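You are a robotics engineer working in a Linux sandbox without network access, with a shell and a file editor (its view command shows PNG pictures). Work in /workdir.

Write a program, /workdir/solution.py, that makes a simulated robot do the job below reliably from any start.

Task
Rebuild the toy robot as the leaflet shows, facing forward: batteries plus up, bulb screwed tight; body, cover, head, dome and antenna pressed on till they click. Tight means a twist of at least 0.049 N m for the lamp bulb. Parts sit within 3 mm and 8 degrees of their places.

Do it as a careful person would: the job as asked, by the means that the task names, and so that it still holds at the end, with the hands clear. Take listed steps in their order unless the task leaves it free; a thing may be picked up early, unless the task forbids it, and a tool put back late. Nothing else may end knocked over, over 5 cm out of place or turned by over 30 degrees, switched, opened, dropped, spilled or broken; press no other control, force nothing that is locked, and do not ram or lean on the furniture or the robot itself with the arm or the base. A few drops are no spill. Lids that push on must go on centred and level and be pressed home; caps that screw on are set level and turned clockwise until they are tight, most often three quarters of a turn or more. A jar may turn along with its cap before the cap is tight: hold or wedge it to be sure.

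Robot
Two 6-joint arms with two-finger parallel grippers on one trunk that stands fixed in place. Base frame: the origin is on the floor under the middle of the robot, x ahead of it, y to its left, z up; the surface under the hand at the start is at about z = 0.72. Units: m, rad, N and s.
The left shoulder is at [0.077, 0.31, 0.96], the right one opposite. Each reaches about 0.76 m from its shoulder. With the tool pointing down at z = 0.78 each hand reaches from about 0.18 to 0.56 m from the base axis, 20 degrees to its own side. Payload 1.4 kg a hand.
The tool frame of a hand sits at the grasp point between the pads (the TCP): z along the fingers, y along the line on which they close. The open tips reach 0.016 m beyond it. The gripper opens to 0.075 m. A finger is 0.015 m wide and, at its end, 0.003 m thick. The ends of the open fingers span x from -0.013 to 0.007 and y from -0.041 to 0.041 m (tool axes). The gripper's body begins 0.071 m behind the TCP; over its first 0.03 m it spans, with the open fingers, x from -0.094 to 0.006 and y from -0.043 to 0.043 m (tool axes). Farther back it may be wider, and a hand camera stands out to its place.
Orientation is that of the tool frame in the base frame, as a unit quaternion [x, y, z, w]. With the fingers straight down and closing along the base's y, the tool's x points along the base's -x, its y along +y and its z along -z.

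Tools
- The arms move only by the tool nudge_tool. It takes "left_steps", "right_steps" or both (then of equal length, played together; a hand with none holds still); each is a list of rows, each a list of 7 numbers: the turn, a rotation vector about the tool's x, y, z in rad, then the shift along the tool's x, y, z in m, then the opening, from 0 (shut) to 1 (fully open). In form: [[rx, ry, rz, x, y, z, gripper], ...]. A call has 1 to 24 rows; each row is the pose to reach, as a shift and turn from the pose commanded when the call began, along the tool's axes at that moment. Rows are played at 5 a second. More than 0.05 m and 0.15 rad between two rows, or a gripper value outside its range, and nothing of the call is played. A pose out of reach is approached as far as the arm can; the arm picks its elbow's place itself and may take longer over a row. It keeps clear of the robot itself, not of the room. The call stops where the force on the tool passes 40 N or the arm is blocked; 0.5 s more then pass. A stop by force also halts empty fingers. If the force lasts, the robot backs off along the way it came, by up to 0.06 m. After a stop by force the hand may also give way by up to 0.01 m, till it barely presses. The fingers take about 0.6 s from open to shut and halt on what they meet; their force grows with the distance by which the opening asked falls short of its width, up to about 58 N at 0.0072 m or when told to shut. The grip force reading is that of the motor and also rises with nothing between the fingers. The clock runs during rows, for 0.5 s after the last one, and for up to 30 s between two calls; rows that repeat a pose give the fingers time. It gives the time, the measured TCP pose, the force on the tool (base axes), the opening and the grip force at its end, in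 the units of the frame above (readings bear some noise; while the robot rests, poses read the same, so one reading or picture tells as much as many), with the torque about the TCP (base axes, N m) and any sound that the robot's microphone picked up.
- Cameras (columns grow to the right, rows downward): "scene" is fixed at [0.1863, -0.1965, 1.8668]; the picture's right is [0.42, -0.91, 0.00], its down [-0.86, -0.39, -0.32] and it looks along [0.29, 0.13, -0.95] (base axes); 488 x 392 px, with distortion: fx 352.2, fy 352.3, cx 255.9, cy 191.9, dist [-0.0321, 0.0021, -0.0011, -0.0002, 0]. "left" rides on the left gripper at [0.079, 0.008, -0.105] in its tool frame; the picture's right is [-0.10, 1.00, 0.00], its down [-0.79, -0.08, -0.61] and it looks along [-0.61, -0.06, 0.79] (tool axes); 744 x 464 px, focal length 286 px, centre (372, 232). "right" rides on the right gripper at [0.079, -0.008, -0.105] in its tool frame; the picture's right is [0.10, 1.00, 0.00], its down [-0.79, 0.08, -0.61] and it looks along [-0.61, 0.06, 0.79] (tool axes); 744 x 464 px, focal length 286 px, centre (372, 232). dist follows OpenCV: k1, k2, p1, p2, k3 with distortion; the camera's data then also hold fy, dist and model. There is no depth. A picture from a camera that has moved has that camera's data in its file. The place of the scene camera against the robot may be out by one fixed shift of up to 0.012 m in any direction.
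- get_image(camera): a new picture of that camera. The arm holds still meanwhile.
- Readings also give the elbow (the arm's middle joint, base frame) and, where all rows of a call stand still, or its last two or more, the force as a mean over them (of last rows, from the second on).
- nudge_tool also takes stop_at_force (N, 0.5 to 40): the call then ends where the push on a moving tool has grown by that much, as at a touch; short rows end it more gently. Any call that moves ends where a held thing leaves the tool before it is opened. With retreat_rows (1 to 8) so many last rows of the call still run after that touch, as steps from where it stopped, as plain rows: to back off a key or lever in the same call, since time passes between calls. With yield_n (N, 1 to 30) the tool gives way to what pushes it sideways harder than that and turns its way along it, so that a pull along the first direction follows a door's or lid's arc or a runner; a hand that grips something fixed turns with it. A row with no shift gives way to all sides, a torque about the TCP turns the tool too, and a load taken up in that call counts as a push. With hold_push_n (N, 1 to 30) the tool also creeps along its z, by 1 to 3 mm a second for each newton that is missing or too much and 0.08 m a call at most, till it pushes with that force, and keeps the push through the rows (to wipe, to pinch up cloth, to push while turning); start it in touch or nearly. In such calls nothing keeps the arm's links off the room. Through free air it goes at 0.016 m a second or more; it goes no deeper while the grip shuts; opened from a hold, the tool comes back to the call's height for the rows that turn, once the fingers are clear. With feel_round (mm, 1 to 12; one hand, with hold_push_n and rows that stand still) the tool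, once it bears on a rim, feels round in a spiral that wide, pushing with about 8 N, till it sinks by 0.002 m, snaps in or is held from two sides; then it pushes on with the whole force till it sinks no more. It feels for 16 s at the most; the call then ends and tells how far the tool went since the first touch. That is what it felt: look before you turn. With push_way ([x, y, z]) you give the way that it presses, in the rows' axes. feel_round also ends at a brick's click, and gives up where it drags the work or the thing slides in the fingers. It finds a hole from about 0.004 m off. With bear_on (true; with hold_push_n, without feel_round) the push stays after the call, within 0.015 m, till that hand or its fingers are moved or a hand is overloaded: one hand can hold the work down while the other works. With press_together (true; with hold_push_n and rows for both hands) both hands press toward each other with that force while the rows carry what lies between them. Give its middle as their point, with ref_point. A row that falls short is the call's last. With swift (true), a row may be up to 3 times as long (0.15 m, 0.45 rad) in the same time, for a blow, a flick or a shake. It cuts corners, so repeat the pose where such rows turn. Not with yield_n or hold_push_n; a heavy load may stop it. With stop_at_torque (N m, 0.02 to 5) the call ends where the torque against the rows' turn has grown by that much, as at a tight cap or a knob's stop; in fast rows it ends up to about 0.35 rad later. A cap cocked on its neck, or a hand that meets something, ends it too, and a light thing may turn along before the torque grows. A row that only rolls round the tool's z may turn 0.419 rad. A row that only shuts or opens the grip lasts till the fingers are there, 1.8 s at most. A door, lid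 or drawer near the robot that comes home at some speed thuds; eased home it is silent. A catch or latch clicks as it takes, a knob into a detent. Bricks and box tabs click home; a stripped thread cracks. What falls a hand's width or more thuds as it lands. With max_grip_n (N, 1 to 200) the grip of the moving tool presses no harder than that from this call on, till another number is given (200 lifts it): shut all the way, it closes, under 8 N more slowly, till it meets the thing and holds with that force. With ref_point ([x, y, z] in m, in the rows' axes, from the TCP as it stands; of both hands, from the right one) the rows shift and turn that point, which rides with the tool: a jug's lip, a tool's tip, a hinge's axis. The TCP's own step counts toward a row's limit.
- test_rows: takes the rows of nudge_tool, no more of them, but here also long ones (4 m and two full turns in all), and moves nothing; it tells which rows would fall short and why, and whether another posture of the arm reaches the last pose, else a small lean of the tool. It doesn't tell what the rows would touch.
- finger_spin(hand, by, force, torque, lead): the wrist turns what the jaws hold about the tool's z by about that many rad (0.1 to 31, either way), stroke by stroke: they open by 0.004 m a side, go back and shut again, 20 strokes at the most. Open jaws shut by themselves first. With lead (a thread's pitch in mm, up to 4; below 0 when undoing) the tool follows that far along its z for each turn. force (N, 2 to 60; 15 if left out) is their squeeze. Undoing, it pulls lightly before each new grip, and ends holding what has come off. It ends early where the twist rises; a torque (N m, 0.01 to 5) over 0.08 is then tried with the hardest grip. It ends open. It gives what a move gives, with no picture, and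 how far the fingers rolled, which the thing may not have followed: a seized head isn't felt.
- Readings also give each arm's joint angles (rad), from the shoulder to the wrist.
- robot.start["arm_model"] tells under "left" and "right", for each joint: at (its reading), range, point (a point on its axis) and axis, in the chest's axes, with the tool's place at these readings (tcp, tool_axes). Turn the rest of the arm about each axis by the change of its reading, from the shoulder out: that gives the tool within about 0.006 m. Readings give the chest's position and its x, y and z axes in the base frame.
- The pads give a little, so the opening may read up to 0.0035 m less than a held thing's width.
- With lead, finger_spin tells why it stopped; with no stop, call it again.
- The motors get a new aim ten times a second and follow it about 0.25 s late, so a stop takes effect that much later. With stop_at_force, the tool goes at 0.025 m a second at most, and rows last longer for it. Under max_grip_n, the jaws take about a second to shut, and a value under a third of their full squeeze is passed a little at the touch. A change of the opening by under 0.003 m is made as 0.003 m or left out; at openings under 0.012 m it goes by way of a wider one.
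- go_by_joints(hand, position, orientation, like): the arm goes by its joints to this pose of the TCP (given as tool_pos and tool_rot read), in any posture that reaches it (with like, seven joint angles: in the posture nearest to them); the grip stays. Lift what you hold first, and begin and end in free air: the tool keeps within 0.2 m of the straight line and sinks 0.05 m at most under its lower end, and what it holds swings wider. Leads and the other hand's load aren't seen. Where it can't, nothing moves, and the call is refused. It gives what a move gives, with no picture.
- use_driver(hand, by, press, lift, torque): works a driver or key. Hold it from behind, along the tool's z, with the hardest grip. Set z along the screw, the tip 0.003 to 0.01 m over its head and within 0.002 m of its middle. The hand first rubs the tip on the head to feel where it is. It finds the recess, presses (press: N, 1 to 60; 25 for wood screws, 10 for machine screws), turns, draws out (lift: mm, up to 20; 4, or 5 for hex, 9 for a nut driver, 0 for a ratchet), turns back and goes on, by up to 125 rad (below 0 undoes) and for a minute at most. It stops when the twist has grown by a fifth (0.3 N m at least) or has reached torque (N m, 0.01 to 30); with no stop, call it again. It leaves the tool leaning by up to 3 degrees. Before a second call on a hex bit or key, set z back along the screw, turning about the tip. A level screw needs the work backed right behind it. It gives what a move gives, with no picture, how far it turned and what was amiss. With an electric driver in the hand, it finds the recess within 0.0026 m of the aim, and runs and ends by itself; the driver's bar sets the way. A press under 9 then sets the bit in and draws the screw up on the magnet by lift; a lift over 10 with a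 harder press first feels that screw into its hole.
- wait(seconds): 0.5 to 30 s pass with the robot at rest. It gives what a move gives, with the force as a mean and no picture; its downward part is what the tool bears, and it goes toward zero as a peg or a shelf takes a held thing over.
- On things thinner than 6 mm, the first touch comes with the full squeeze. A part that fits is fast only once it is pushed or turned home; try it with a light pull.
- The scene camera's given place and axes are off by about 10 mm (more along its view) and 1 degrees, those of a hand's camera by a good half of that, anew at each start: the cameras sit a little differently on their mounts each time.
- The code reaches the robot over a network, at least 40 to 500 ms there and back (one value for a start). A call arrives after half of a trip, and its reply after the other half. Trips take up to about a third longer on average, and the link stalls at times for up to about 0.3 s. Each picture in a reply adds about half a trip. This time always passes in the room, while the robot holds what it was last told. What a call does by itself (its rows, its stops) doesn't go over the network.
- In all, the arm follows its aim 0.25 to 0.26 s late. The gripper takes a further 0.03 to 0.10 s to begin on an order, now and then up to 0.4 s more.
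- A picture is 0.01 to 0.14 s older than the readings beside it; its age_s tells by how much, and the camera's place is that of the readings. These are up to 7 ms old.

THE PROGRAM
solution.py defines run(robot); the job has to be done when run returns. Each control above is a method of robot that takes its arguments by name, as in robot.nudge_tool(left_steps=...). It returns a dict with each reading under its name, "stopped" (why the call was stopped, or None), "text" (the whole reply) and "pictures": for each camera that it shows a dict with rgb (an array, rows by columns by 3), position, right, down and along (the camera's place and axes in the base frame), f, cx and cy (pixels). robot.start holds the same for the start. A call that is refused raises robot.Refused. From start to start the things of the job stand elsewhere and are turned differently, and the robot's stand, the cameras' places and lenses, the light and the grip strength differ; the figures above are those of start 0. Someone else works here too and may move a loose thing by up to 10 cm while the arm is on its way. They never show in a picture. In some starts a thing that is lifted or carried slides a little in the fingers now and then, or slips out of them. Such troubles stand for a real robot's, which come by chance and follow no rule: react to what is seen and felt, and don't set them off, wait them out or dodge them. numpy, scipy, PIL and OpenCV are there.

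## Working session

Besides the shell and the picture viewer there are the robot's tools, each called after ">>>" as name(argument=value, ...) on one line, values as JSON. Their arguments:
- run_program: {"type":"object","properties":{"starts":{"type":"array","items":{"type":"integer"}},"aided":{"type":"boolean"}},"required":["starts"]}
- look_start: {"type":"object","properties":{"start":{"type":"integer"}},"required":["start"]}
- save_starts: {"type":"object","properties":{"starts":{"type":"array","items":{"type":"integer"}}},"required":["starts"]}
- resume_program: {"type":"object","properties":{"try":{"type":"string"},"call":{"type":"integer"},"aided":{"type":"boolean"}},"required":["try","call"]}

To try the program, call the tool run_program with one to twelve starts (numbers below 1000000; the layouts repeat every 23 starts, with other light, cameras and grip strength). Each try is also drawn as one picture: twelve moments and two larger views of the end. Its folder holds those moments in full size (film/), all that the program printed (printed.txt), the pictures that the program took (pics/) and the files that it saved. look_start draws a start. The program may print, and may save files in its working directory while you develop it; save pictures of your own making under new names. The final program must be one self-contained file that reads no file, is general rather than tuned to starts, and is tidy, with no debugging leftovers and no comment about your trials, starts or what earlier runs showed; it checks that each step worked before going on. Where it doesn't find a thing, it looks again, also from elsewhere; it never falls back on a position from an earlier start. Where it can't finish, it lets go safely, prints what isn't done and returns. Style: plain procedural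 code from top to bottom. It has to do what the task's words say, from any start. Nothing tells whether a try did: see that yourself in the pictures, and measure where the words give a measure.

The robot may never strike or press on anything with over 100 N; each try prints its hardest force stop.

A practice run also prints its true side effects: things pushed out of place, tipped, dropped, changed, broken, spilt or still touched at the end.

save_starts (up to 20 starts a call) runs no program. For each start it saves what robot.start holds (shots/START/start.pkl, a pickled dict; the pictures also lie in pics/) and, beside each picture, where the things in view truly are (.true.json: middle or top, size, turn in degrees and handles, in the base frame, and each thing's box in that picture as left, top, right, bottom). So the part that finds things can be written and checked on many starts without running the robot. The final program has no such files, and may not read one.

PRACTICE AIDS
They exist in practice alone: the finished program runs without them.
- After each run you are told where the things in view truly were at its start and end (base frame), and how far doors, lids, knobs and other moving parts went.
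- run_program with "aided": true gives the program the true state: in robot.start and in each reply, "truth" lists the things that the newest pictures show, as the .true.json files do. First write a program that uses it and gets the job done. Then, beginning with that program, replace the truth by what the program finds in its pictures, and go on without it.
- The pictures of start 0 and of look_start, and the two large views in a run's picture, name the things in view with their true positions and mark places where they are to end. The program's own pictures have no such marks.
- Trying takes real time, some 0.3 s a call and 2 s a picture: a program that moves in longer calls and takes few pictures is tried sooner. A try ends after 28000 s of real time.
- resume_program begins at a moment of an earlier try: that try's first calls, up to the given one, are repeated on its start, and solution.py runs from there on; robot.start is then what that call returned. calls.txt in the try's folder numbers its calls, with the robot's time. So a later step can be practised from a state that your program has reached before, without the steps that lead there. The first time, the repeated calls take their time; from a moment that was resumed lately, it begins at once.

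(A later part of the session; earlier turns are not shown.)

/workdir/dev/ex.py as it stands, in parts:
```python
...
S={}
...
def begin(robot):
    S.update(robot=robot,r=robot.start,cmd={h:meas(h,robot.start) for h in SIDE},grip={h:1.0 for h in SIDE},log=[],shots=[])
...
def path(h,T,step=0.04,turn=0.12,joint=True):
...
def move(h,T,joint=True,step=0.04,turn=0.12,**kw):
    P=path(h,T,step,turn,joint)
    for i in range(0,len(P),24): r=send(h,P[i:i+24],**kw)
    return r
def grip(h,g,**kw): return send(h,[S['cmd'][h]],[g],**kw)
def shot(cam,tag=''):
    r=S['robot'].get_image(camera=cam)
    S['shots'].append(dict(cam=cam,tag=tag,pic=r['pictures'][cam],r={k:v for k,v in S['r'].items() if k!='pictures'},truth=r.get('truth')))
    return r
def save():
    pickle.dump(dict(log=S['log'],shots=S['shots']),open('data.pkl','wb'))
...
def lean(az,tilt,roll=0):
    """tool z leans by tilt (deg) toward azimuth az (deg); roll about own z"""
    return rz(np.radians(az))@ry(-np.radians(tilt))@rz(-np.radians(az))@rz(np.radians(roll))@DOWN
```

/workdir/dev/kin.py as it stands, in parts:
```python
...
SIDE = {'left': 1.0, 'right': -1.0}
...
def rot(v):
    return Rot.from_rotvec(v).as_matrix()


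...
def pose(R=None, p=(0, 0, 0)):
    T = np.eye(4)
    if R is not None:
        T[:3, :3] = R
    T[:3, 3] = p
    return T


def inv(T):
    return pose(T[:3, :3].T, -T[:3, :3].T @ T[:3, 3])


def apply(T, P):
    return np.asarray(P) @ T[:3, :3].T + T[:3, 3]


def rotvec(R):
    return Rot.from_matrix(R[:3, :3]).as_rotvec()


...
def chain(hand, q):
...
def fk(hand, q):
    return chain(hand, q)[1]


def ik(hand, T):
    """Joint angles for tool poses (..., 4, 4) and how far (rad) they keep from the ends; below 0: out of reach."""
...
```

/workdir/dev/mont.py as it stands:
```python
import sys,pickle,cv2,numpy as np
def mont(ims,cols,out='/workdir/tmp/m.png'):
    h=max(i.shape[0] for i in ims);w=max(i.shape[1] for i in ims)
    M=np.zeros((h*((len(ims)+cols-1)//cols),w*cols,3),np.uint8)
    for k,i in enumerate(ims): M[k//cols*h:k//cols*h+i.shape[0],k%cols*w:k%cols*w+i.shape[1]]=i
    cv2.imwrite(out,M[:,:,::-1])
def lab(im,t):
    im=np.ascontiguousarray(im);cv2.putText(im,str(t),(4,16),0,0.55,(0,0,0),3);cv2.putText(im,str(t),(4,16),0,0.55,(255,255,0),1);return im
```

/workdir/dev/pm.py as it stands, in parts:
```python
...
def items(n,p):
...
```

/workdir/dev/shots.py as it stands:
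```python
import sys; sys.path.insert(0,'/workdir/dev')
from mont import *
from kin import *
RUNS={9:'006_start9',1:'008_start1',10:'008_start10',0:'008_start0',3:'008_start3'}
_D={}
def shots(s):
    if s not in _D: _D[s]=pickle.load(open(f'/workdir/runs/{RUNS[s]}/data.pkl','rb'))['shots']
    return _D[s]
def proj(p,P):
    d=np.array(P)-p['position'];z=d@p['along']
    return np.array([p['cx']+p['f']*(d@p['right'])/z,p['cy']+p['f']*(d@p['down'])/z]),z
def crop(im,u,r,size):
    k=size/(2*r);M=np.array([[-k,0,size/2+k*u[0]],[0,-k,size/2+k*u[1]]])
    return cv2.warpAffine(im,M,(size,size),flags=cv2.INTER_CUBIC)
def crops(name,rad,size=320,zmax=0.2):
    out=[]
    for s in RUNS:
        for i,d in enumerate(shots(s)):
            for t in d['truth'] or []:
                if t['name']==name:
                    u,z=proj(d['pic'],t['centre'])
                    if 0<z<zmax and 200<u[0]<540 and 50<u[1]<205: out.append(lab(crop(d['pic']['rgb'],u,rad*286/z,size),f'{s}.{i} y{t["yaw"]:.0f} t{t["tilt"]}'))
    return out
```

View /workdir/tmp/m.png

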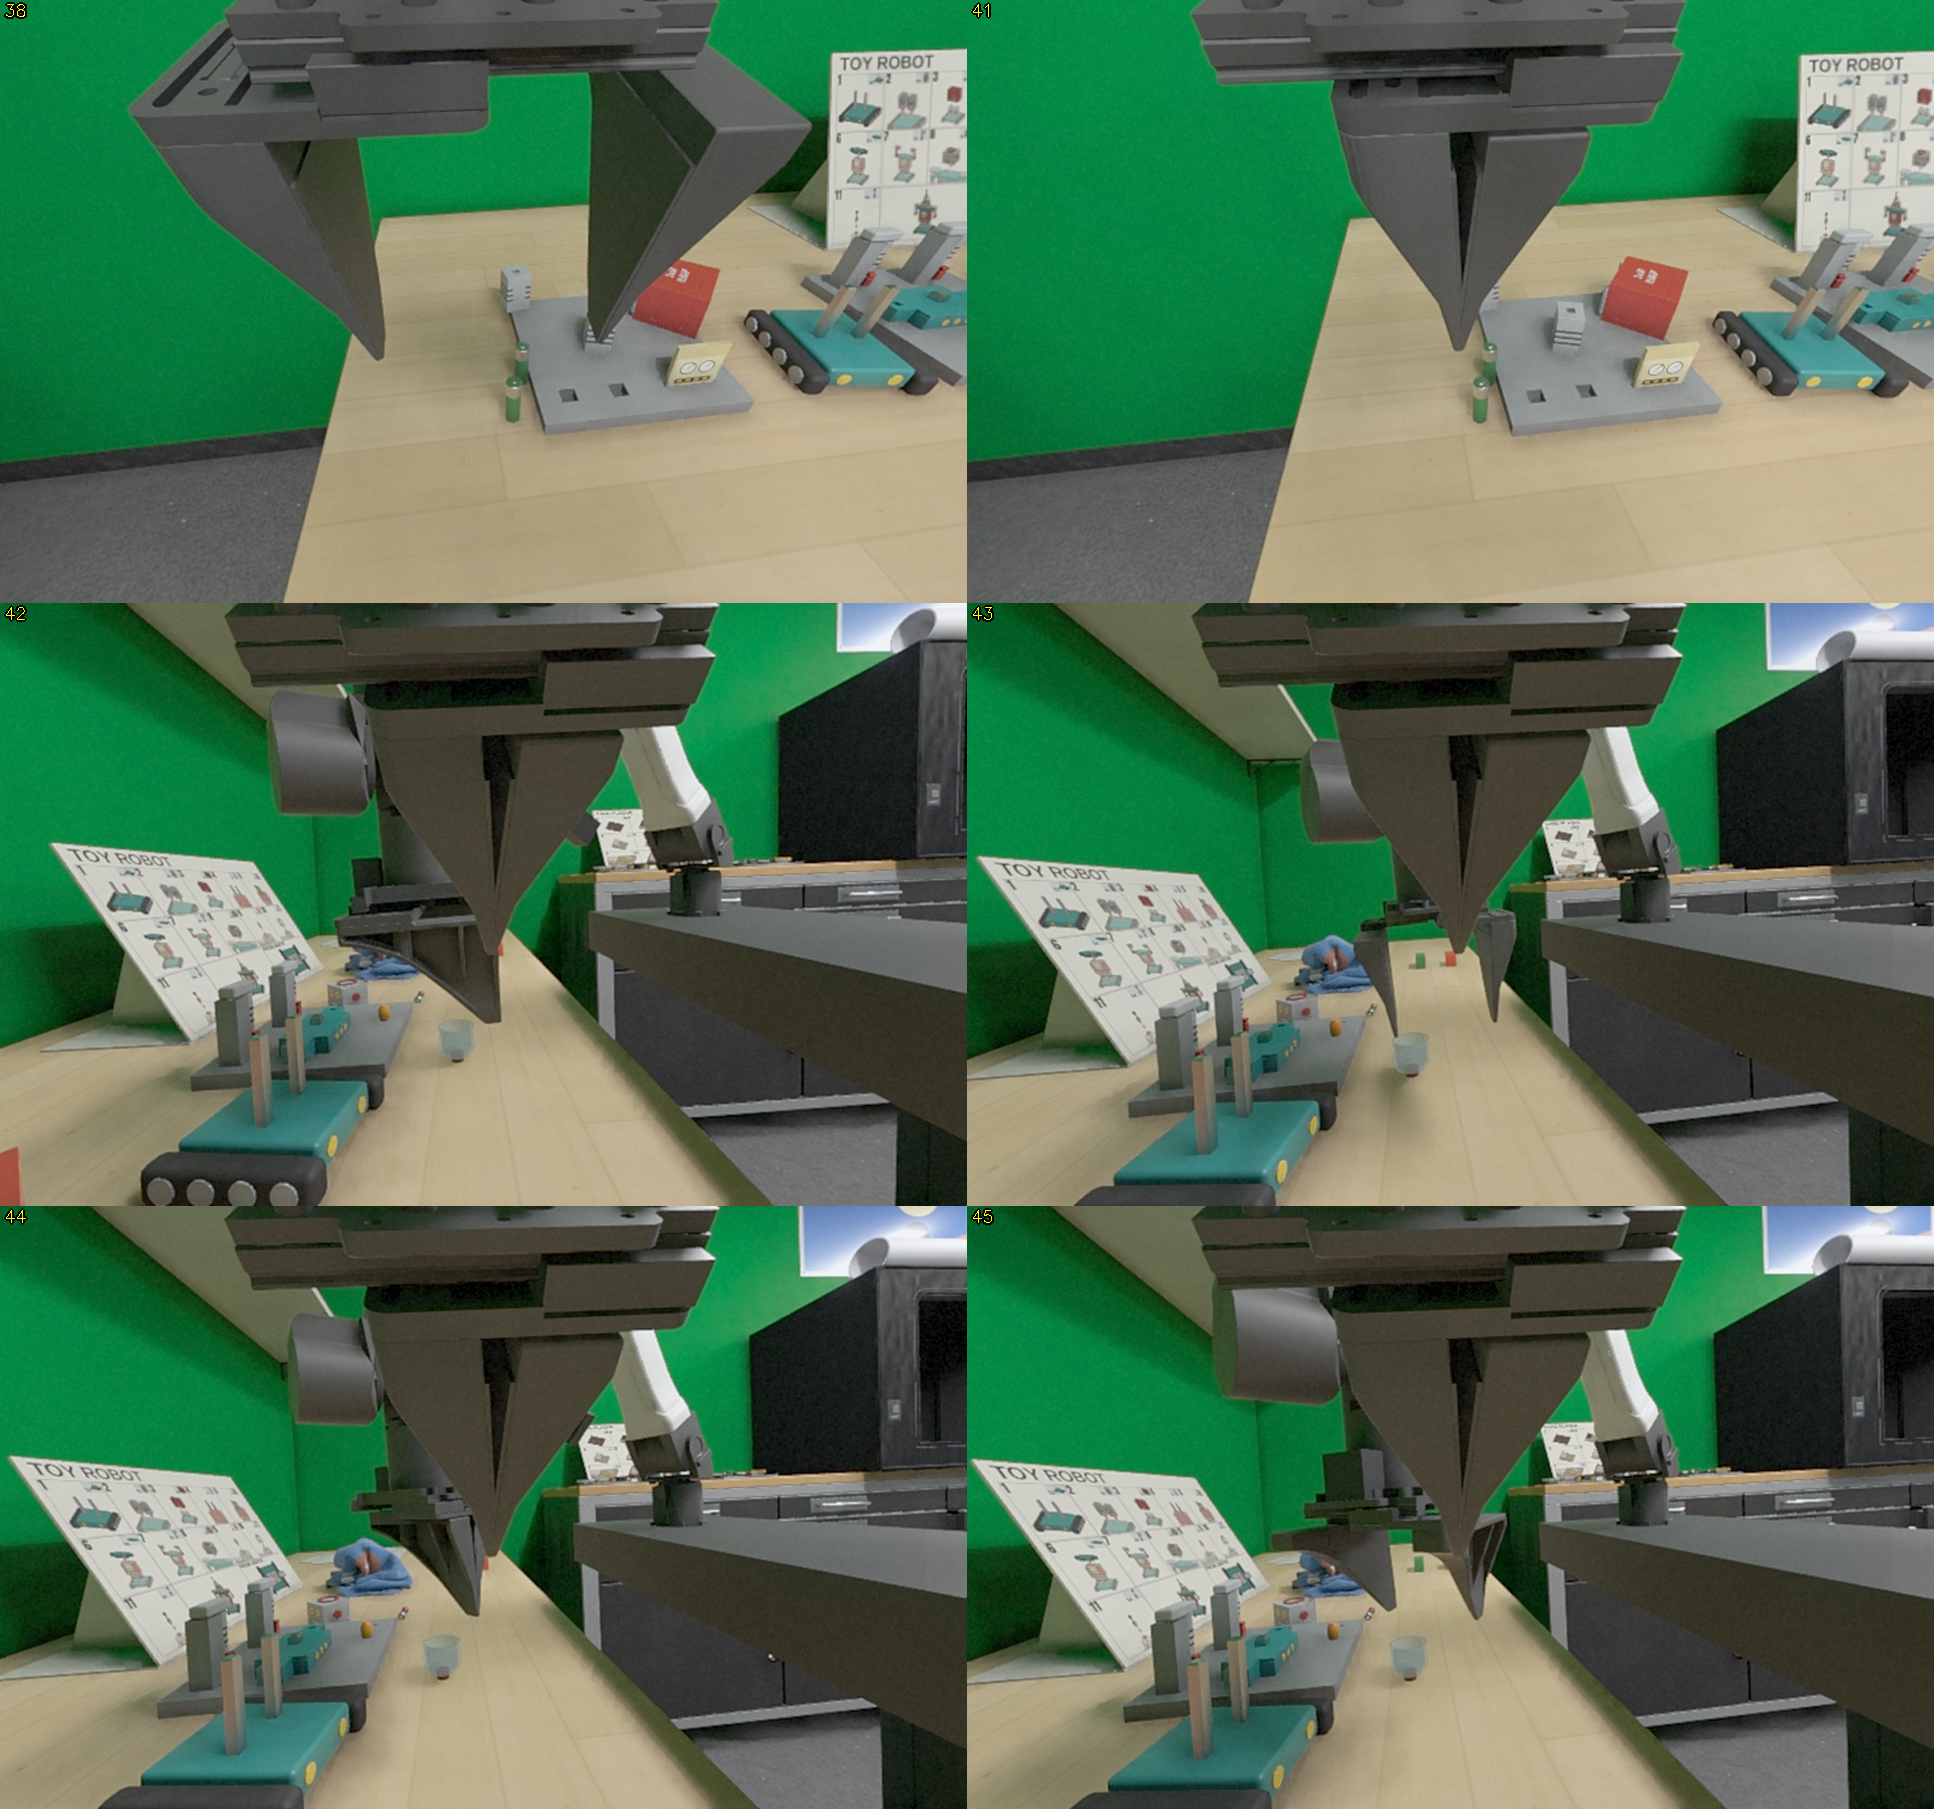

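```bash
cd /workdir && export OMP_NUM_THREADS=1 OPENBLAS_NUM_THREADS=1 && cat > tmp/t.py <<'E'
import sys; sys.path.insert(0,'/workdir/dev')
from shots import *
np.set_printoptions(precision=2,suppress=True,linewidth=170)
def meas(h,r): return pose(Rot.from_quat(r[h+'_tool_rot']).as_matrix(),r[h+'_tool_pos'])
def jac(h,q):
    T=fk(h,q);J=np.zeros((6,6))
    for i in range(6):
        U=fk(h,q+np.eye(6)[i]*1e-5);J[:3,i]=(U[:3,3]-T[:3,3])/1e-5;J[3:,i]=rotvec(U@inv(T))/1e-5
    return J
for s in RUNS:
  L=pickle.load(open(f'/workdir/runs/{RUNS[s]}/data.pkl','rb'))['log']
  for h in SIDE:
    X=[];Y=[]
    for l in L:
        if l['h']!=h: continue
        r=l['r'];q=ik(h,meas(h,r))[0];qc=ik(h,l['cmd'])[0]
        tau=jac(h,q).T@np.r_[r[h+'_ft_force'],r[h+'_wrist_torque']]
        X.append(q-qc);Y.append(tau)
    X=np.array(X);Y=np.array(Y)
    fits=[np.polyfit(X[:,j],Y[:,j],1) for j in range(6)]
    print(s,h,len(X),'K',np.array(fits)[:,0],'off',np.array(fits)[:,1],'res',np.array([np.std(Y[:,j]-np.polyval(fits[j],X[:,j])) for j in range(6)]),'tau',np.percentile(np.abs(Y),75,axis=0))
print(L[5]['r']['text'])
E
python tmp/t.py
cat > tmp/t2.py <<'E'
import sys; sys.path.insert(0,'/workdir/dev')
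from shots import *
from scipy.optimize import least_squares
np.set_printoptions(precision=2,suppress=True,linewidth=190)
def meas(h,r): return pose(Rot.from_quat(r[h+'_tool_rot']).as_matrix(),r[h+'_tool_pos'])
def jac(h,q):
    T=fk(h,q);J=np.zeros((6,6))
    for i in range(6):
        U=fk(h,q+np.eye(6)[i]*1e-5);J[:3,i]=(U[:3,3]-T[:3,3])/1e-5;J[3:,i]=rotvec(U@inv(T))/1e-5
    return J
C=[o for o in pickle.load(open('tmp/cal.pkl','rb')) if o['frac']>0.5]
def grav(h,q):
    def E(q):
        P,T=chain(h,q);return 9.81*(1.5*(P[0,2]+P[1,2])/2+1.0*(P[1,2]+P[2,2])/2+0.45*P[2,2]+0.4*P[3,2]+0.7*apply(T,[-0.035,0,-0.1])[2])
    return np.array([(E(q+np.eye(6)[i]*1e-5)-E(q))/1e-5 for i in range(6)])
for mode in ('off','off+mount','off+mount+grav','off+mount+grav+fric','off+mount+grav+base'):
  print(mode)
  for s in RUNS:
    for h in SIDE:
        O=[o for o in C if o['s']==s and o['h']==h]
        if len(O)<7: continue
        for o in O:
            if 'q' not in o:
                T=meas(h,o['r']);o['q']=ik(h,T)[0];o['M']=inv(T)@o['read'];o['g']=grav(h,o['q']);o['tau']=jac(h,o['q']).T@np.r_[o['r'][h+'_ft_force'],o['r'][h+'_wrist_torque']]
        def res(x,pri=True):
            R=[]
            for o in O:
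                q=o['q']+x[:6]
                if 'grav' in mode: q=q-x[12:18]*o['g']
                if 'fric' in mode: q=q+x[18:24]*o['tau']
                T=fk(h,q)@o['M']
                if 'mount' in mode: T=T@pose(rot(x[6:9]),x[9:12])
                if 'base' in mode: T=pose(rot(x[18:21]),x[21:24])@T
                D=inv(o['true'])@T
                R.append(np.r_[np.degrees(rotvec(D))*2.5,apply(D,[0,0,0.15])*1e3-[0,0,150]])
            R=np.array(R)
            return np.r_[R.ravel(),x/np.r_[[.04]*6,[.01]*3,[.005]*3,[.01]*12]] if pri else R
        x=least_squares(res,np.zeros(24),loss='soft_l1').x
        R=res(x,False)
        print(' ',s,h[0],len(O),'med',np.median(np.abs(R),0)*1.48,'q',np.degrees(x[:6]).round(1),'m',np.degrees(x[6:9]).round(1),(x[9:12]*1e3).round(1),'g',(x[12:18]*1e3).round(1),(x[18:]*1e3).round(1))
E
python tmp/t2.py
```

```text
9 left 43 K [48.84 -1.48 44.49 -5.63 -4.81  0.44] off [ 0.21  0.2   0.34  0.32 -0.05 -0.07] res [0.33 0.94 1.33 1.28 0.12 0.16] tau [0.36 1.11 2.26 1.78 0.14 0.14]
9 right 62 K [37.55 -2.96 48.79 -3.58 -2.77  2.4 ] off [ 0.07  0.02 -0.    0.16 -0.04 -0.03] res [0.3  0.83 1.19 1.16 0.12 0.15] tau [0.45 1.1  1.72 1.53 0.15 0.14]
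1 left 50 K [ 49.98 -13.13  80.82 -24.88   4.34   0.82] off [-0.02  0.08 -0.35 -0.28 -0.02  0.03] res [0.39 0.95 0.94 1.24 0.12 0.11] tau [0.39 1.2  2.01 1.56 0.14 0.13]
1 right 73 K [ 73.45  -4.95  91.14 -16.56  -1.05   0.45] off [ 0.03  0.15 -0.07  0.17 -0.01 -0.04] res [0.35 0.83 0.88 1.1  0.13 0.16] tau [0.48 1.06 2.01 1.47 0.15 0.17]
10 left 60 K [ 11.46   3.47  91.15 -19.16   3.67   3.21] off [-0.01  0.15 -0.29 -0.08 -0.02  0.03] res [0.32 0.96 0.85 1.07 0.13 0.14] tau [0.36 1.18 1.8  1.33 0.15 0.13]
10 right 81 K [ 37.42  -3.65  85.71 -19.76   3.34   1.14] off [ 0.01  0.05 -0.34 -0.16 -0.01  0.02] res [0.3  0.9  0.98 1.12 0.12 0.16] tau [0.36 0.99 2.03 1.49 0.16 0.15]
0 left 56 K [ 20.78  -1.25  59.2  -11.26   4.54   3.37] off [-0.05  0.09  0.09 -0.01 -0.    0.02] res [0.27 0.92 1.22 1.14 0.13 0.14] tau [0.31 1.08 1.88 1.28 0.19 0.16]
0 right 80 K [ 45.34 -11.2   68.16 -19.52   1.8    2.2 ] off [-0.07  0.17 -0.1   0.1   0.02 -0.  ] res [0.39 0.88 1.15 1.29 0.17 0.19] tau [0.48 1.07 2.13 1.69 0.19 0.19]
3 left 55 K [ 46.86  -0.34  92.42 -15.07   4.18   1.36] off [-0.08  0.08 -0.18 -0.02  0.02  0.01] res [0.33 0.93 0.92 1.12 0.15 0.17] tau [0.46 1.08 1.61 1.09 0.18 0.18]
3 right 82 K [ 46.81  -1.44  93.24 -13.72   1.25   2.52] off [ 0.01  0.18 -0.3   0.12 -0.   -0.02] res [0.27 0.84 0.79 1.01 0.12 0.13] tau [0.35 1.08 1.85 1.41 0.13 0.14]
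t: 10.9
left_tool_pos: [0.2994, 0.4214, 0.9274]
left_tool_rot: [0.003, 1.0, -0.001, -0.008]
left_ft_force: [3.9, 2.4, 0.2]
left_wrist_torque: [0.01, 0.03, -0.03]
left_gripper_width: 0.0749
left_finger_force: 0.0
left_joint angles: [-0.401, 0.173, 0.0, 1.852, 1.133, 1.574, -0.407]
left_elbow: [0.1201, 0.325, 1.2201]
right_tool_pos: [0.57, -0.101, 0.8659]
right_tool_rot: [-0.236, 0.934, 0.046, 0.263]
right_ft_force: [-1.1, -0.5, -2.2]
right_wrist_torque: [-0.02, -0.12, 0.04]
right_gripper_width: 0.0749
right_finger_force: 0.0
right_joint angles: [0.375, 0.819, 0.0, 1.175, 0.607, 1.548, -0.115]
right_elbow: [0.2581, -0.2219, 1.1401]
right joints allow a turn about the tool's z of: [2.094, -1.92]
chest position: [-0.0002, 0.0, 0.96]
chest axes: [[1.0, 0.0, 0.0], [0.0, 1.0, 0.0], [0.0, 0.0, 1.0]]
off
  9 l 11 med [0.87 0.65 0.79 3.14 3.25 1.71] q [ 0.2 -0.3  0.8 -0.   0.1  0. ] m [0. 0. 0.] [0. 0. 0.] g [0. 0. 0. 0. 0. 0.] [0. 0. 0. 0. 0. 0.]
  9 r 14 med [0.85 1.05 0.56 3.25 3.16 2.7 ] q [-0.3 -1.8  3.5 -2.6  0.4 -3.1] m [0. 0. 0.] [0. 0. 0.] g [0. 0. 0. 0. 0. 0.] [0. 0. 0. 0. 0. 0.]
  1 l 16 med [0.79 0.57 0.46 2.76 0.75 1.79] q [ 0.2  0.4 -0.6  1.4 -0.3  0.9] m [0. 0. 0.] [0. 0. 0.] g [0. 0. 0. 0. 0. 0.] [0. 0. 0. 0. 0. 0.]
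  1 r 18 med [1.03 0.45 0.69 7.5  3.77 7.95] q [ 0.2  2.1 -3.2  5.   1.7 -4.2] m [0. 0. 0.] [0. 0. 0.] g [0. 0. 0. 0. 0. 0.] [0. 0. 0. 0. 0. 0.]
  10 l 17 med [1.18 0.88 1.96 3.58 8.8  5.76] q [ 0.5  2.9 -3.4  2.4  0.9  1.2] m [0. 0. 0.] [0. 0. 0.] g [0. 0. 0. 0. 0. 0.] [0. 0. 0. 0. 0. 0.]
  10 r 26 med [0.38 0.61 0.88 2.94 2.94 3.29] q [-0.3  1.4 -0.5  1.6  0.6 -1. ] m [0. 0. 0.] [0. 0. 0.] g [0. 0. 0. 0. 0. 0.] [0. 0. 0. 0. 0. 0.]
  0 l 16 med [1.88 0.38 0.57 2.62 4.45 2.79] q [ 0.1 -1.6  1.7 -2.   0.2  0.3] m [0. 0. 0.] [0. 0. 0.] g [0. 0. 0. 0. 0. 0.] [0. 0. 0. 0. 0. 0.]
  0 r 24 med [1.31 0.49 0.54 4.53 2.31 2.18] q [-0.5  1.8 -2.1  3.  -0.8 -4.5] m [0. 0. 0.] [0. 0. 0.] g [0. 0. 0. 0. 0. 0.] [0. 0. 0. 0. 0. 0.]
  3 l 14 med [ 1.78  0.35  0.48  4.91 21.78  9.2 ] q [ 1.1 -5.1  4.2 -1.9  2.7 -2.8] m [0. 0. 0.] [0. 0. 0.] g [0. 0. 0. 0. 0. 0.] [0. 0. 0. 0. 0. 0.]
  3 r 22 med [1.07 0.57 0.54 3.98 2.34 2.37] q [-0.6  1.7 -2.8  4.3 -2.2 -5.2] m [0. 0. 0.] [0. 0. 0.] g [0. 0. 0. 0. 0. 0.] [0. 0. 0. 0. 0. 0.]
off+mount
  9 l 11 med [0.56 0.56 0.54 0.61 0.87 1.09] q [-0.1  0.2 -0.4  0.5 -0.1 -0.2] m [ 0.3 -0.1 -0.2] [ 4.2 -2.5 -1.2] g [0. 0. 0. 0. 0. 0.] [0. 0. 0. 0. 0. 0.]
  9 r 14 med [0.43 1.04 0.32 0.86 1.47 0.78] q [ 0.2 -0.6  1.2 -1.2  0.4 -2.4] m [-0.3 -0.1 -0.1] [-6.1 -4.4 -2.3] g [0. 0. 0. 0. 0. 0.] [0. 0. 0. 0. 0. 0.]
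  1 l 16 med [0.61 0.35 0.9  2.53 1.13 1.16] q [ 0.3  0.4 -0.3  0.8 -0.1  0.9] m [0.4 0.1 0.2] [-0.5  1.4 -1.9] g [0. 0. 0. 0. 0. 0.] [0. 0. 0. 0. 0. 0.]
  1 r 18 med [0.64 0.83 1.67 5.58 2.35 4.17] q [ 0.8  1.2 -2.4  4.8  1.8 -3.5] m [0.5 0.  0. ] [-9.3  0.6  5.7] g [0. 0. 0. 0. 0. 0.] [0. 0. 0. 0. 0. 0.]
  10 l 17 med [0.82 0.66 0.98 2.85 1.35 1.82] q [ 0.7  0.9 -1.3  2.6  0.6  1.2] m [-0.1 -0.5 -0.3] [ 2.3  0.8 11.9] g [0. 0. 0. 0. 0. 0.] [0. 0. 0. 0. 0. 0.]
  10 r 26 med [0.46 0.57 0.76 2.39 1.68 1.8 ] q [ 0.1  0.8 -1.1  2.4  0.5 -0.7] m [ 0.4 -0.2 -0.1] [-3.8 -5.1  3.8] g [0. 0. 0. 0. 0. 0.] [0. 0. 0. 0. 0. 0.]
  0 l 16 med [1.06 0.61 1.13 1.88 1.4  2.05] q [-0.2 -0.4  1.3 -2.3  0.4 -0. ] m [-1.   0.2  0.1] [ 3.1  3.6 -4.5] g [0. 0. 0. 0. 0. 0.] [0. 0. 0. 0. 0. 0.]
  0 r 24 med [0.72 0.52 0.79 3.64 1.42 1.94] q [-0.5  1.  -2.4  3.7 -0.9 -4.5] m [ 0.6 -0.  -0.1] [ 0.  -4.5  3.8] g [0. 0. 0. 0. 0. 0.] [0. 0. 0. 0. 0. 0.]
  3 l 14 med [0.68 0.51 0.64 2.05 1.86 1.59] q [ 0.7 -0.2  5.5 -7.9  2.5 -2.9] m [-0.6  0.1 -0.3] [  4.6  14.8 -32.6] g [0. 0. 0. 0. 0. 0.] [0. 0. 0. 0. 0. 0.]
  3 r 22 med [0.47 0.67 0.47 3.69 1.56 2.55] q [-0.9  1.6 -2.1  3.6 -1.9 -5.2] m [ 0.5  0.5 -0. ] [3.6 2.7 0.4] g [0. 0. 0. 0. 0. 0.] [0. 0. 0. 0. 0. 0.]
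off+mount+grav
  9 l 11 med [0.49 0.5  0.46 0.64 0.87 1.05] q [-0.1 -0.1 -0.1  0.5 -0.1 -0.2] m [ 0.3 -0.1 -0.2] [ 4.2 -2.9 -0.6] g [-0.   0.4 -0.9  4.2 -3.3  0.2] [0. 0. 0. 0. 0. 0.]
  9 r 14 med [0.71 0.75 0.49 0.74 0.69 0.8 ] q [ 0.2 -1.  -0.2 -1.5  0.4 -2.5] m [-0.2 -0.2 -0.1] [-5.9 -4.8 -1. ] g [-0.  -0.1  7.4  1.4  0.4  0.1] [0. 0. 0. 0. 0. 0.]
  1 l 16 med [0.82 0.46 0.68 2.1  0.74 0.88] q [ 0.3  0.8 -2.9  0.9 -0.2  0.9] m [0.2 0.  0.2] [-0.7  1.2 -1.7] g [-0.  -0.3  7.8  9.6 -2.  -0.2] [0. 0. 0. 0. 0. 0.]
  1 r 18 med [1.82 0.92 1.65 3.04 1.59 2.19] q [ 0.8  4.2 -3.2  4.9  1.8 -3.4] m [0.3 0.  0. ] [-9.4  1.3  2.6] g [-0.  -3.3 -1.   2.  -9.4 -0. ] [0. 0. 0. 0. 0. 0.]
  10 l 17 med [0.93 0.55 1.12 2.8  0.68 2.24] q [ 0.7  1.9 -4.4  2.8  0.6  1.3] m [-0.4 -0.5 -0.2] [ 1.9  0.8 11.4] g [-0.  -1.   8.6 14.2  2.3  0. ] [0. 0. 0. 0. 0. 0.]
  10 r 26 med [0.71 0.51 0.8  2.38 1.6  1.4 ] q [ 0.1  1.9 -1.6  2.3  0.5 -0.7] m [ 0.2 -0.3 -0.1] [-4.1 -3.9  2.2] g [ -0.   -1.1   1.1   0.4 -18.    0.1] [0. 0. 0. 0. 0. 0.]
  0 l 16 med [0.94 0.43 0.76 1.43 0.59 1.58] q [-0.1 -2.6  3.  -2.3  0.4  0. ] m [-0.6  0.2  0.1] [ 2.8  1.6 -1.8] g [-0.   2.3 -4.1  0.2  2.2  0.4] [0. 0. 0. 0. 0. 0.]
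  0 r 24 med [0.55 0.69 0.87 2.01 1.26 1.52] q [-0.5  2.1 -2.9  3.5 -0.9 -4.5] m [ 0.5 -0.  -0.1] [-0.1 -4.1  2.8] g [ -0.   -1.1   0.5  12.  -31.5  -0.2] [0. 0. 0. 0. 0. 0.]
  3 l 14 med [1.43 0.86 0.76 2.79 1.12 0.9 ] q [ 0.9 -3.9  5.1 -5.2  2.5 -2.7] m [-0.4 -0.  -0.4] [  3.2   3.7 -21.8] g [ 0.   3.5 -2.4 -6.6 -0.9  0.1] [0. 0. 0. 0. 0. 0.]
  3 r 22 med [0.67 0.65 0.48 2.93 0.98 1.66] q [-0.9  2.7 -3.3  3.2 -2.  -5.3] m [ 0.3  0.3 -0.1] [ 3.4  4.4 -1.4] g [ 0.  -1.2  3.9  2.9  2.   0.1] [0. 0. 0. 0. 0. 0.]
off+mount+grav+fric
  9 l 11 med [0.5  0.7  0.33 0.83 0.76 0.65] q [-0.1 -0.1 -0.5  0.6 -0.1 -0.2] m [ 0.3 -0.1 -0.2] [ 4.5 -2.6 -1.2] g [ 0.   0.6 -0.4  5.4 -2.5  0.1] [ 4.   2.3 -4.8  2.2 -0.3  0.5]
  9 r 14 med [0.74 0.75 0.33 0.41 0.62 0.82] q [ 0.2 -1.  -0.4 -1.5  0.4 -2.5] m [-0.2 -0.2 -0.1] [-5.9 -4.6 -0.7] g [ 0.  -0.2  8.   1.6  0.9  0.1] [ 3.5  1.  -1.5  1.1  1.   2.1]
  1 l 16 med [0.7  0.57 0.78 1.51 0.95 0.77] q [ 0.3  0.6 -3.1  1.  -0.2  0.9] m [0.1 0.  0.2] [-0.8  1.3 -0.9] g [-0.  -0.   7.9 12.1 -1.2 -0.1] [ 6.6  1.5 -2.   0.4  1.9  0.8]
  1 r 18 med [1.72 0.72 1.51 3.31 1.43 1.58] q [ 0.9  4.3 -3.3  5.4  1.8 -3.4] m [ 0.3  0.  -0. ] [-9.7  0.6  2.3] g [-0.  -3.  -3.1  1.7 -8.4 -0.2] [-3.4  2.9 -7.3  7.7  1.7 -1.1]
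  10 l 17 med [1.06 0.57 1.26 1.93 0.8  2.24] q [ 0.6  1.8 -4.3  2.8  0.5  1.2] m [-0.4 -0.5 -0.3] [ 2.1  0.6 11.6] g [ 0.  -0.9  8.4 14.5  1.9 -0.1] [ 5.5  0.2 -0.6  1.3 -2.9  5.4]
  10 r 26 med [0.8  0.51 0.91 2.26 1.17 1.07] q [ 0.1  2.  -1.5  2.4  0.4 -0.7] m [ 0.2 -0.3 -0.1] [-4.1 -3.8  2.1] g [ -0.   -0.7  -0.3   2.4 -20.2   0.1] [-0.1  5.8 -4.4  3.6 -2.8 -1.8]
  0 l 16 med [0.72 0.54 0.54 1.06 0.68 0.85] q [-0.1 -2.6  2.  -2.7  0.4  0.1] m [-0.5  0.2  0.1] [ 2.6  2.  -1.6] g [ 0.   1.6  1.9 -2.   2.5  0.4] [-0.9 -5.5  9.  -8.9 -0.5 -1.1]
  0 r 24 med [0.5  0.74 0.83 2.26 0.95 1.48] q [-0.4  2.2 -2.4  3.5 -1.  -4.5] m [ 0.4 -0.1 -0.2] [-0.1 -2.9  2.2] g [ -0.   -1.   -1.1  12.8 -13.3  -0.2] [ 6.5  3.3 -4.1  4.8  2.   2.3]
  3 l 14 med [1.34 0.85 0.78 2.73 1.18 1.03] q [ 1.  -3.9  3.1 -5.1  2.5 -2.7] m [-0.4 -0.  -0.4] [  3.2   2.4 -20.9] g [ -0.    2.8   5.6 -12.8  -0.3   0.1] [  1.1  -7.1   9.9 -10.9   2.6   1. ]
  3 r 22 med [0.69 0.38 0.97 1.51 0.79 1.05] q [-0.9  2.6 -3.7  3.9 -2.  -5.2] m [ 0.3  0.4 -0.1] [ 3.1  2.6 -1.1] g [ 0.  -0.2  2.6  4.6  1.2  0.3] [-12.6  13.5  -7.8  15.3  -0.8   0.6]
off+mount+grav+base
  9 l 11 med [0.39 0.62 0.45 0.65 0.57 0.45] q [-0.2  0.1  0.4 -0.4  0.1 -0.4] m [ 0.3 -0.1 -0.2] [ 4.3 -2.6 -1.6] g [-0.  -0.1  1.7  1.8 -1.1  0.3] [ 3.7 -4.9 -1.8  7.4  4.1  1.6]
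  9 r 14 med [0.3  0.54 0.54 0.59 0.76 0.65] q [-0.2  0.4 -0.7 -0.8  0.3 -2.7] m [-0.1 -0.1 -0.1] [-6.2 -3.  -2.5] g [-0.   0.1  2.1  2.5 -0.9  0.1] [ -1.7 -10.    1.1   4.5   1.2  -3.1]
  1 l 16 med [0.43 0.54 0.27 0.37 0.49 0.93] q [ 0.1 -0.  -0.7  0.  -0.1  0.6] m [0.1 0.1 0.1] [-0.3  1.6 -3.9] g [-0.   0.3  6.6  0.6  1.7  0. ] [ 3.4 -7.2 -2.1 12.1  3.3  0.5]
  1 r 18 med [0.4  0.31 0.23 0.62 0.73 0.98] q [ 0.2  0.8  0.5  3.8  1.9 -3.8] m [0.2 0.1 0.1] [-9.9  0.6 -1.7] g [ 0.  -0.1 -0.4 -1.6  1.9  0.1] [  1.2 -13.4   3.5  27.1   4.8  -0.8]
  10 l 17 med [0.33 0.18 0.2  1.18 0.53 0.53] q [ 0.2 -0.4 -0.3  2.7  0.6  0.8] m [-0.6 -0.3 -0.3] [2.6 1.2 8.2] g [0.  0.8 2.4 0.8 3.8 0.1] [ 2.  -7.7 -2.2 17.   2.7 -4.3]
  10 r 26 med [0.43 0.38 0.49 0.55 0.38 0.6 ] q [-0.3  1.1 -0.   2.1  0.4 -0.8] m [ 0.1 -0.2 -0.1] [-7.  -5.9  1.5] g [-0.   0.1  0.6  3.6  1.2  0.1] [  0.  -17.4   2.7  23.4   4.2  -0.9]
  0 l 16 med [0.35 0.19 0.2  0.5  0.29 0.38] q [ 0.1 -0.3 -0.1 -1.9  0.7  0.2] m [-0.2  0.2  0.1] [2.1 2.9 2.4] g [-0.   1.  -0.3  4.6 -0.8  0.2] [  3.2 -10.1   0.6  -0.9   4.1  -2.8]
  0 r 24 med [0.3  0.39 0.49 0.77 0.65 0.39] q [-0.5  0.2 -0.   2.5 -1.  -4.4] m [ 0.2 -0.1 -0.1] [-0.9 -4.   1. ] g [-0.   0.3  0.2 10.7 -1.3  0.1] [-3.3 -4.   1.7 12.5 -2.2  0.9]
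  3 l 14 med [0.15 0.49 0.35 0.55 0.31 0.64] q [ 0.5 -0.4 -0.2 -2.9  2.8 -3.2] m [-0.3  0.1 -0.2] [  2.   -2.4 -14.7] g [0.  1.1 1.2 5.5 0.8 0. ] [  1.6 -11.6   1.   -0.4   7.7  -0.8]
  3 r 22 med [0.48 0.56 0.36 0.53 0.48 0.94] q [-0.7  1.  -0.3  3.  -2.  -4.8] m [ 0.2  0.5 -0.1] [ 1.9  2.3 -1.9] g [-0.   0.5  1.2  0.2  0.5  0.1] [ -2.5 -16.9   1.9  25.3  -3.5  -1.7]
```

```bash
cd /workdir && cat > solution.py <<'E'
import sys; sys.path.insert(0,'/workdir/dev')
from ex import *
def both(Ts,tag,**kw):
    args={}
    for h,P in Ts.items():
        C=S['cmd'][h]
        args[h+'_steps']=[[*map(float,rotvec(inv(C)@T)),*map(float,(inv(C)@T)[:3,3]),float(S['grip'][h])] for T in P]
        S['cmd'][h]=P[-1]
    r=S['robot'].nudge_tool(**args,**kw);S['r']=r
    note(tag)
    return r
def note(tag):
    S['log'].append(dict(tag=tag,cmd={h:S['cmd'][h].copy() for h in SIDE},r={k:v for k,v in S['r'].items() if k not in('pictures','truth')}))
def sync(h,T):
    S['r']=S['robot'].go_by_joints(hand=h,position=T[:3,3].tolist(),orientation=Rot.from_matrix(T[:3,:3]).as_quat().tolist());S['cmd'][h]=T;note('sync')
def up(T,d): return pose(None,[0,0,d])@T
def run(robot):
    begin(robot)
    A={h:pose(lean(0,0,-20*SIDE[h]),[0.33,0.14*SIDE[h],0.86]) for h in SIDE}
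    for h in SIDE: move(h,A[h]); grip(h,0)
    q0={h:ik(h,A[h])[0] for h in SIDE}
    w=np.array([0.5,1,-1,1,1,1])*0.004
    for k in list(range(1,13))+list(range(11,-13,-1))+list(range(-11,7)):
        both({h:[fk(h,q0[h]+w*k)] for h in SIDE},'loop')
    for k in range(5): both({h:[S['cmd'][h]] for h in SIDE},'still')
    for k in range(3): S['r']=robot.wait(seconds=1.0);note('wait')
    for k in range(8):
        both({h:[up(A[h],0.015),up(A[h],0.03)] for h in SIDE},'up')
        both({h:[up(A[h],0.03-0.006*i) for i in range(1,6)]+[A[h]]*2 for h in SIDE},'down')
    B={h:pose(lean(0,0,-20*SIDE[h]),[0.32,0.14*SIDE[h],0.76]) for h in SIDE}
    for h in SIDE: move(h,B[h],joint=False,step=0.02)
    for k in list(range(1,14))+list(range(11,-1,-2)):
        r=both({h:[up(B[h],-0.005*k)]*3 for h in SIDE},'press')
        if r['stopped']: break
    for h in SIDE: sync(h,B[h])
    h='left'
    both({h:[up(B[h],-0.02),up(B[h],-0.04),up(B[h],-0.06)]},'saf',stop_at_force=6)
    both({h:[S['cmd'][h]]*2},'zero')
    both({h:[up(S['cmd'][h],0.04)]*3},'up40')
    sync(h,B[h])
    both({h:[up(B[h],-0.015)]*2},'near')
    both({h:[S['cmd'][h]]*20},'hold',hold_push_n=20)
    both({h:[S['cmd'][h]]*2},'zero')
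    both({h:[up(S['cmd'][h],0.04)]*3},'up40')
    sync(h,B[h]); sync(h,up(B[h],0.002)); sync(h,up(B[h],0.1))
    for h in SIDE: move(h,pose(lean(0,0),[0.3,0.42*SIDE[h],0.93])); grip(h,1)
    for h in SIDE:
        move(h,pose(lean(90*-SIDE[h],10,90*-SIDE[h]),[0.33,0.15*SIDE[h],0.80]))
        for g in (1,0.6,0.3,0):
            grip(h,g); shot(h,'fingers')
        grip(h,1);move(h,pose(lean(0,0),[0.3,0.42*SIDE[h],0.93]))
    h,o='right','left'
    move(o,pose(lean(-90,40,-90),[0.36,0.13,0.93]))
    for roll,g in ((0,1),(45,1),(90,1),(90,0),(135,0),(135,1),(-45,0),(-70,1)):
        T=pose(lean(0,0,roll),[0.35,-0.06,0.80])
        if ik(h,T)[1]<0.02: continue
        move(h,T); grip(h,g); shot(o,'other'); shot('scene','other')
    save()
E
```

```text
(no output)
```

>>> run_program(starts=[9,0], aided=true)

```text
start 9: the program ran to its end; ended at 195 s after 176 calls; force stops 0; side effects: none; picture: runs/009_start9/film.png
truly, at the start (base frame, m): track base middle [0.49, -0.121, 0.767], turned -60.0 degrees; robot leg middle [0.604, 0.186, 0.761], turned -65.0 degrees; robot leg middle [0.506, 0.233, 0.735], turned -173.0 degrees; battery middle [0.45, 0.151, 0.748], turned -87.0 degrees; battery middle [0.458, 0.224, 0.744], turned -60.0 degrees; dial panel middle [0.457, 0.029, 0.754], turned -87.0 degrees; robot arm middle [0.57, -0.265, 0.779], turned -90.0 degrees; robot arm middle [0.57, -0.37, 0.779], turned -90.0 degrees; robot body middle [0.517, 0.033, 0.762], turned -75.0 degrees; shoulder cover middle [0.502, -0.3, 0.751], turned -90.0 degrees; robot head middle [0.502, -0.448, 0.752], turned 109.0 degrees; lamp bulb middle [0.437, -0.355, 0.742], turned -90.0 degrees; lamp dome middle [0.356, -0.238, 0.739], turned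 -164.0 degrees; antenna middle [0.503, -0.514, 0.726], turned 71.0 degrees; red price sign middle [0.24, -0.85, 0.737], turned -90.0 degrees; foam block middle [0.519, 0.085, 0.728], turned -87.0 degrees
truly, at the end (base frame, m): track base middle [0.49, -0.121, 0.767], turned -60.0 degrees; robot leg middle [0.604, 0.186, 0.761], turned -65.0 degrees; robot leg middle [0.506, 0.233, 0.735], turned -173.0 degrees; battery middle [0.45, 0.151, 0.748], turned -87.0 degrees; battery middle [0.458, 0.224, 0.744], turned -60.0 degrees; dial panel middle [0.457, 0.029, 0.754], turned -87.0 degrees; robot arm middle [0.57, -0.265, 0.779], turned -90.0 degrees; robot arm middle [0.57, -0.37, 0.779], turned -90.0 degrees; robot body middle [0.517, 0.033, 0.762], turned -75.0 degrees; shoulder cover middle [0.502, -0.3, 0.751], turned -90.0 degrees; robot head middle [0.502, -0.448, 0.752], turned 109.0 degrees; lamp bulb middle [0.437, -0.355, 0.742], turned -90.0 degrees; lamp dome middle [0.356, -0.238, 0.739], turned -164.0 degrees; antenna middle [0.503, -0.514, 0.726], turned 71.0 degrees; foam block middle [0.519, 0.085, 0.728], turned -87.0 degrees; foam block middle [0.505, -0.33, 0.762], turned -90.0 degrees

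start 0: the program ran to its end; ended at 246 s after 176 calls; force stops 0; side effects: none; picture: runs/009_start0/film.png
truly, at the start (base frame, m): track base middle [0.627, -0.037, 0.767], turned -81.0 degrees; robot leg middle [0.532, 0.169, 0.761], turned -13.0 degrees; robot leg middle [0.51, 0.219, 0.761], turned 64.0 degrees; battery middle [0.491, 0.327, 0.744], turned -100.0 degrees; battery middle [0.572, 0.328, 0.744], turned -39.0 degrees; dial panel middle [0.49, 0.138, 0.754], turned -90.0 degrees; robot arm middle [0.62, -0.165, 0.779], turned -90.0 degrees; robot arm middle [0.62, -0.27, 0.779], turned -90.0 degrees; robot body middle [0.671, 0.119, 0.758], turned 119.0 degrees; shoulder cover middle [0.552, -0.2, 0.751], turned -90.0 degrees; robot head middle [0.55, -0.3, 0.757], turned 0.0 degrees; lamp bulb middle [0.486, -0.34, 0.727], turned -1.0 degrees; lamp dome middle [0.487, -0.18, 0.755], turned -90.0 degrees; antenna middle [0.502, -0.397, 0.726], turned -25.0 degrees; red price sign middle [0.29, -0.75, 0.737], turned -90.0 degrees; green size sign middle [0.37, -0.75, 0.737], turned -90.0 degrees
truly, at the end (base frame, m): track base middle [0.627, -0.037, 0.767], turned -81.0 degrees; robot leg middle [0.532, 0.169, 0.761], turned -13.0 degrees; robot leg middle [0.51, 0.219, 0.761], turned 64.0 degrees; battery middle [0.572, 0.328, 0.744], turned -39.0 degrees; dial panel middle [0.49, 0.138, 0.754], turned -90.0 degrees; robot arm middle [0.62, -0.165, 0.779], turned -90.0 degrees; robot arm middle [0.62, -0.27, 0.779], turned -90.0 degrees; robot body middle [0.671, 0.119, 0.758], turned 119.0 degrees; shoulder cover middle [0.552, -0.2, 0.751], turned -90.0 degrees; robot head middle [0.55, -0.3, 0.757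], turned 0.0 degrees; lamp bulb middle [0.486, -0.34, 0.727], turned -1.0 degrees; lamp dome middle [0.487, -0.18, 0.755], turned -90.0 degrees; antenna middle [0.502, -0.397, 0.726], turned -25.0 degrees; foam block middle [0.555, -0.23, 0.762], turned -90.0 degrees; foam block middle [0.555, 0.19, 0.728], turned -90.0 degrees
```

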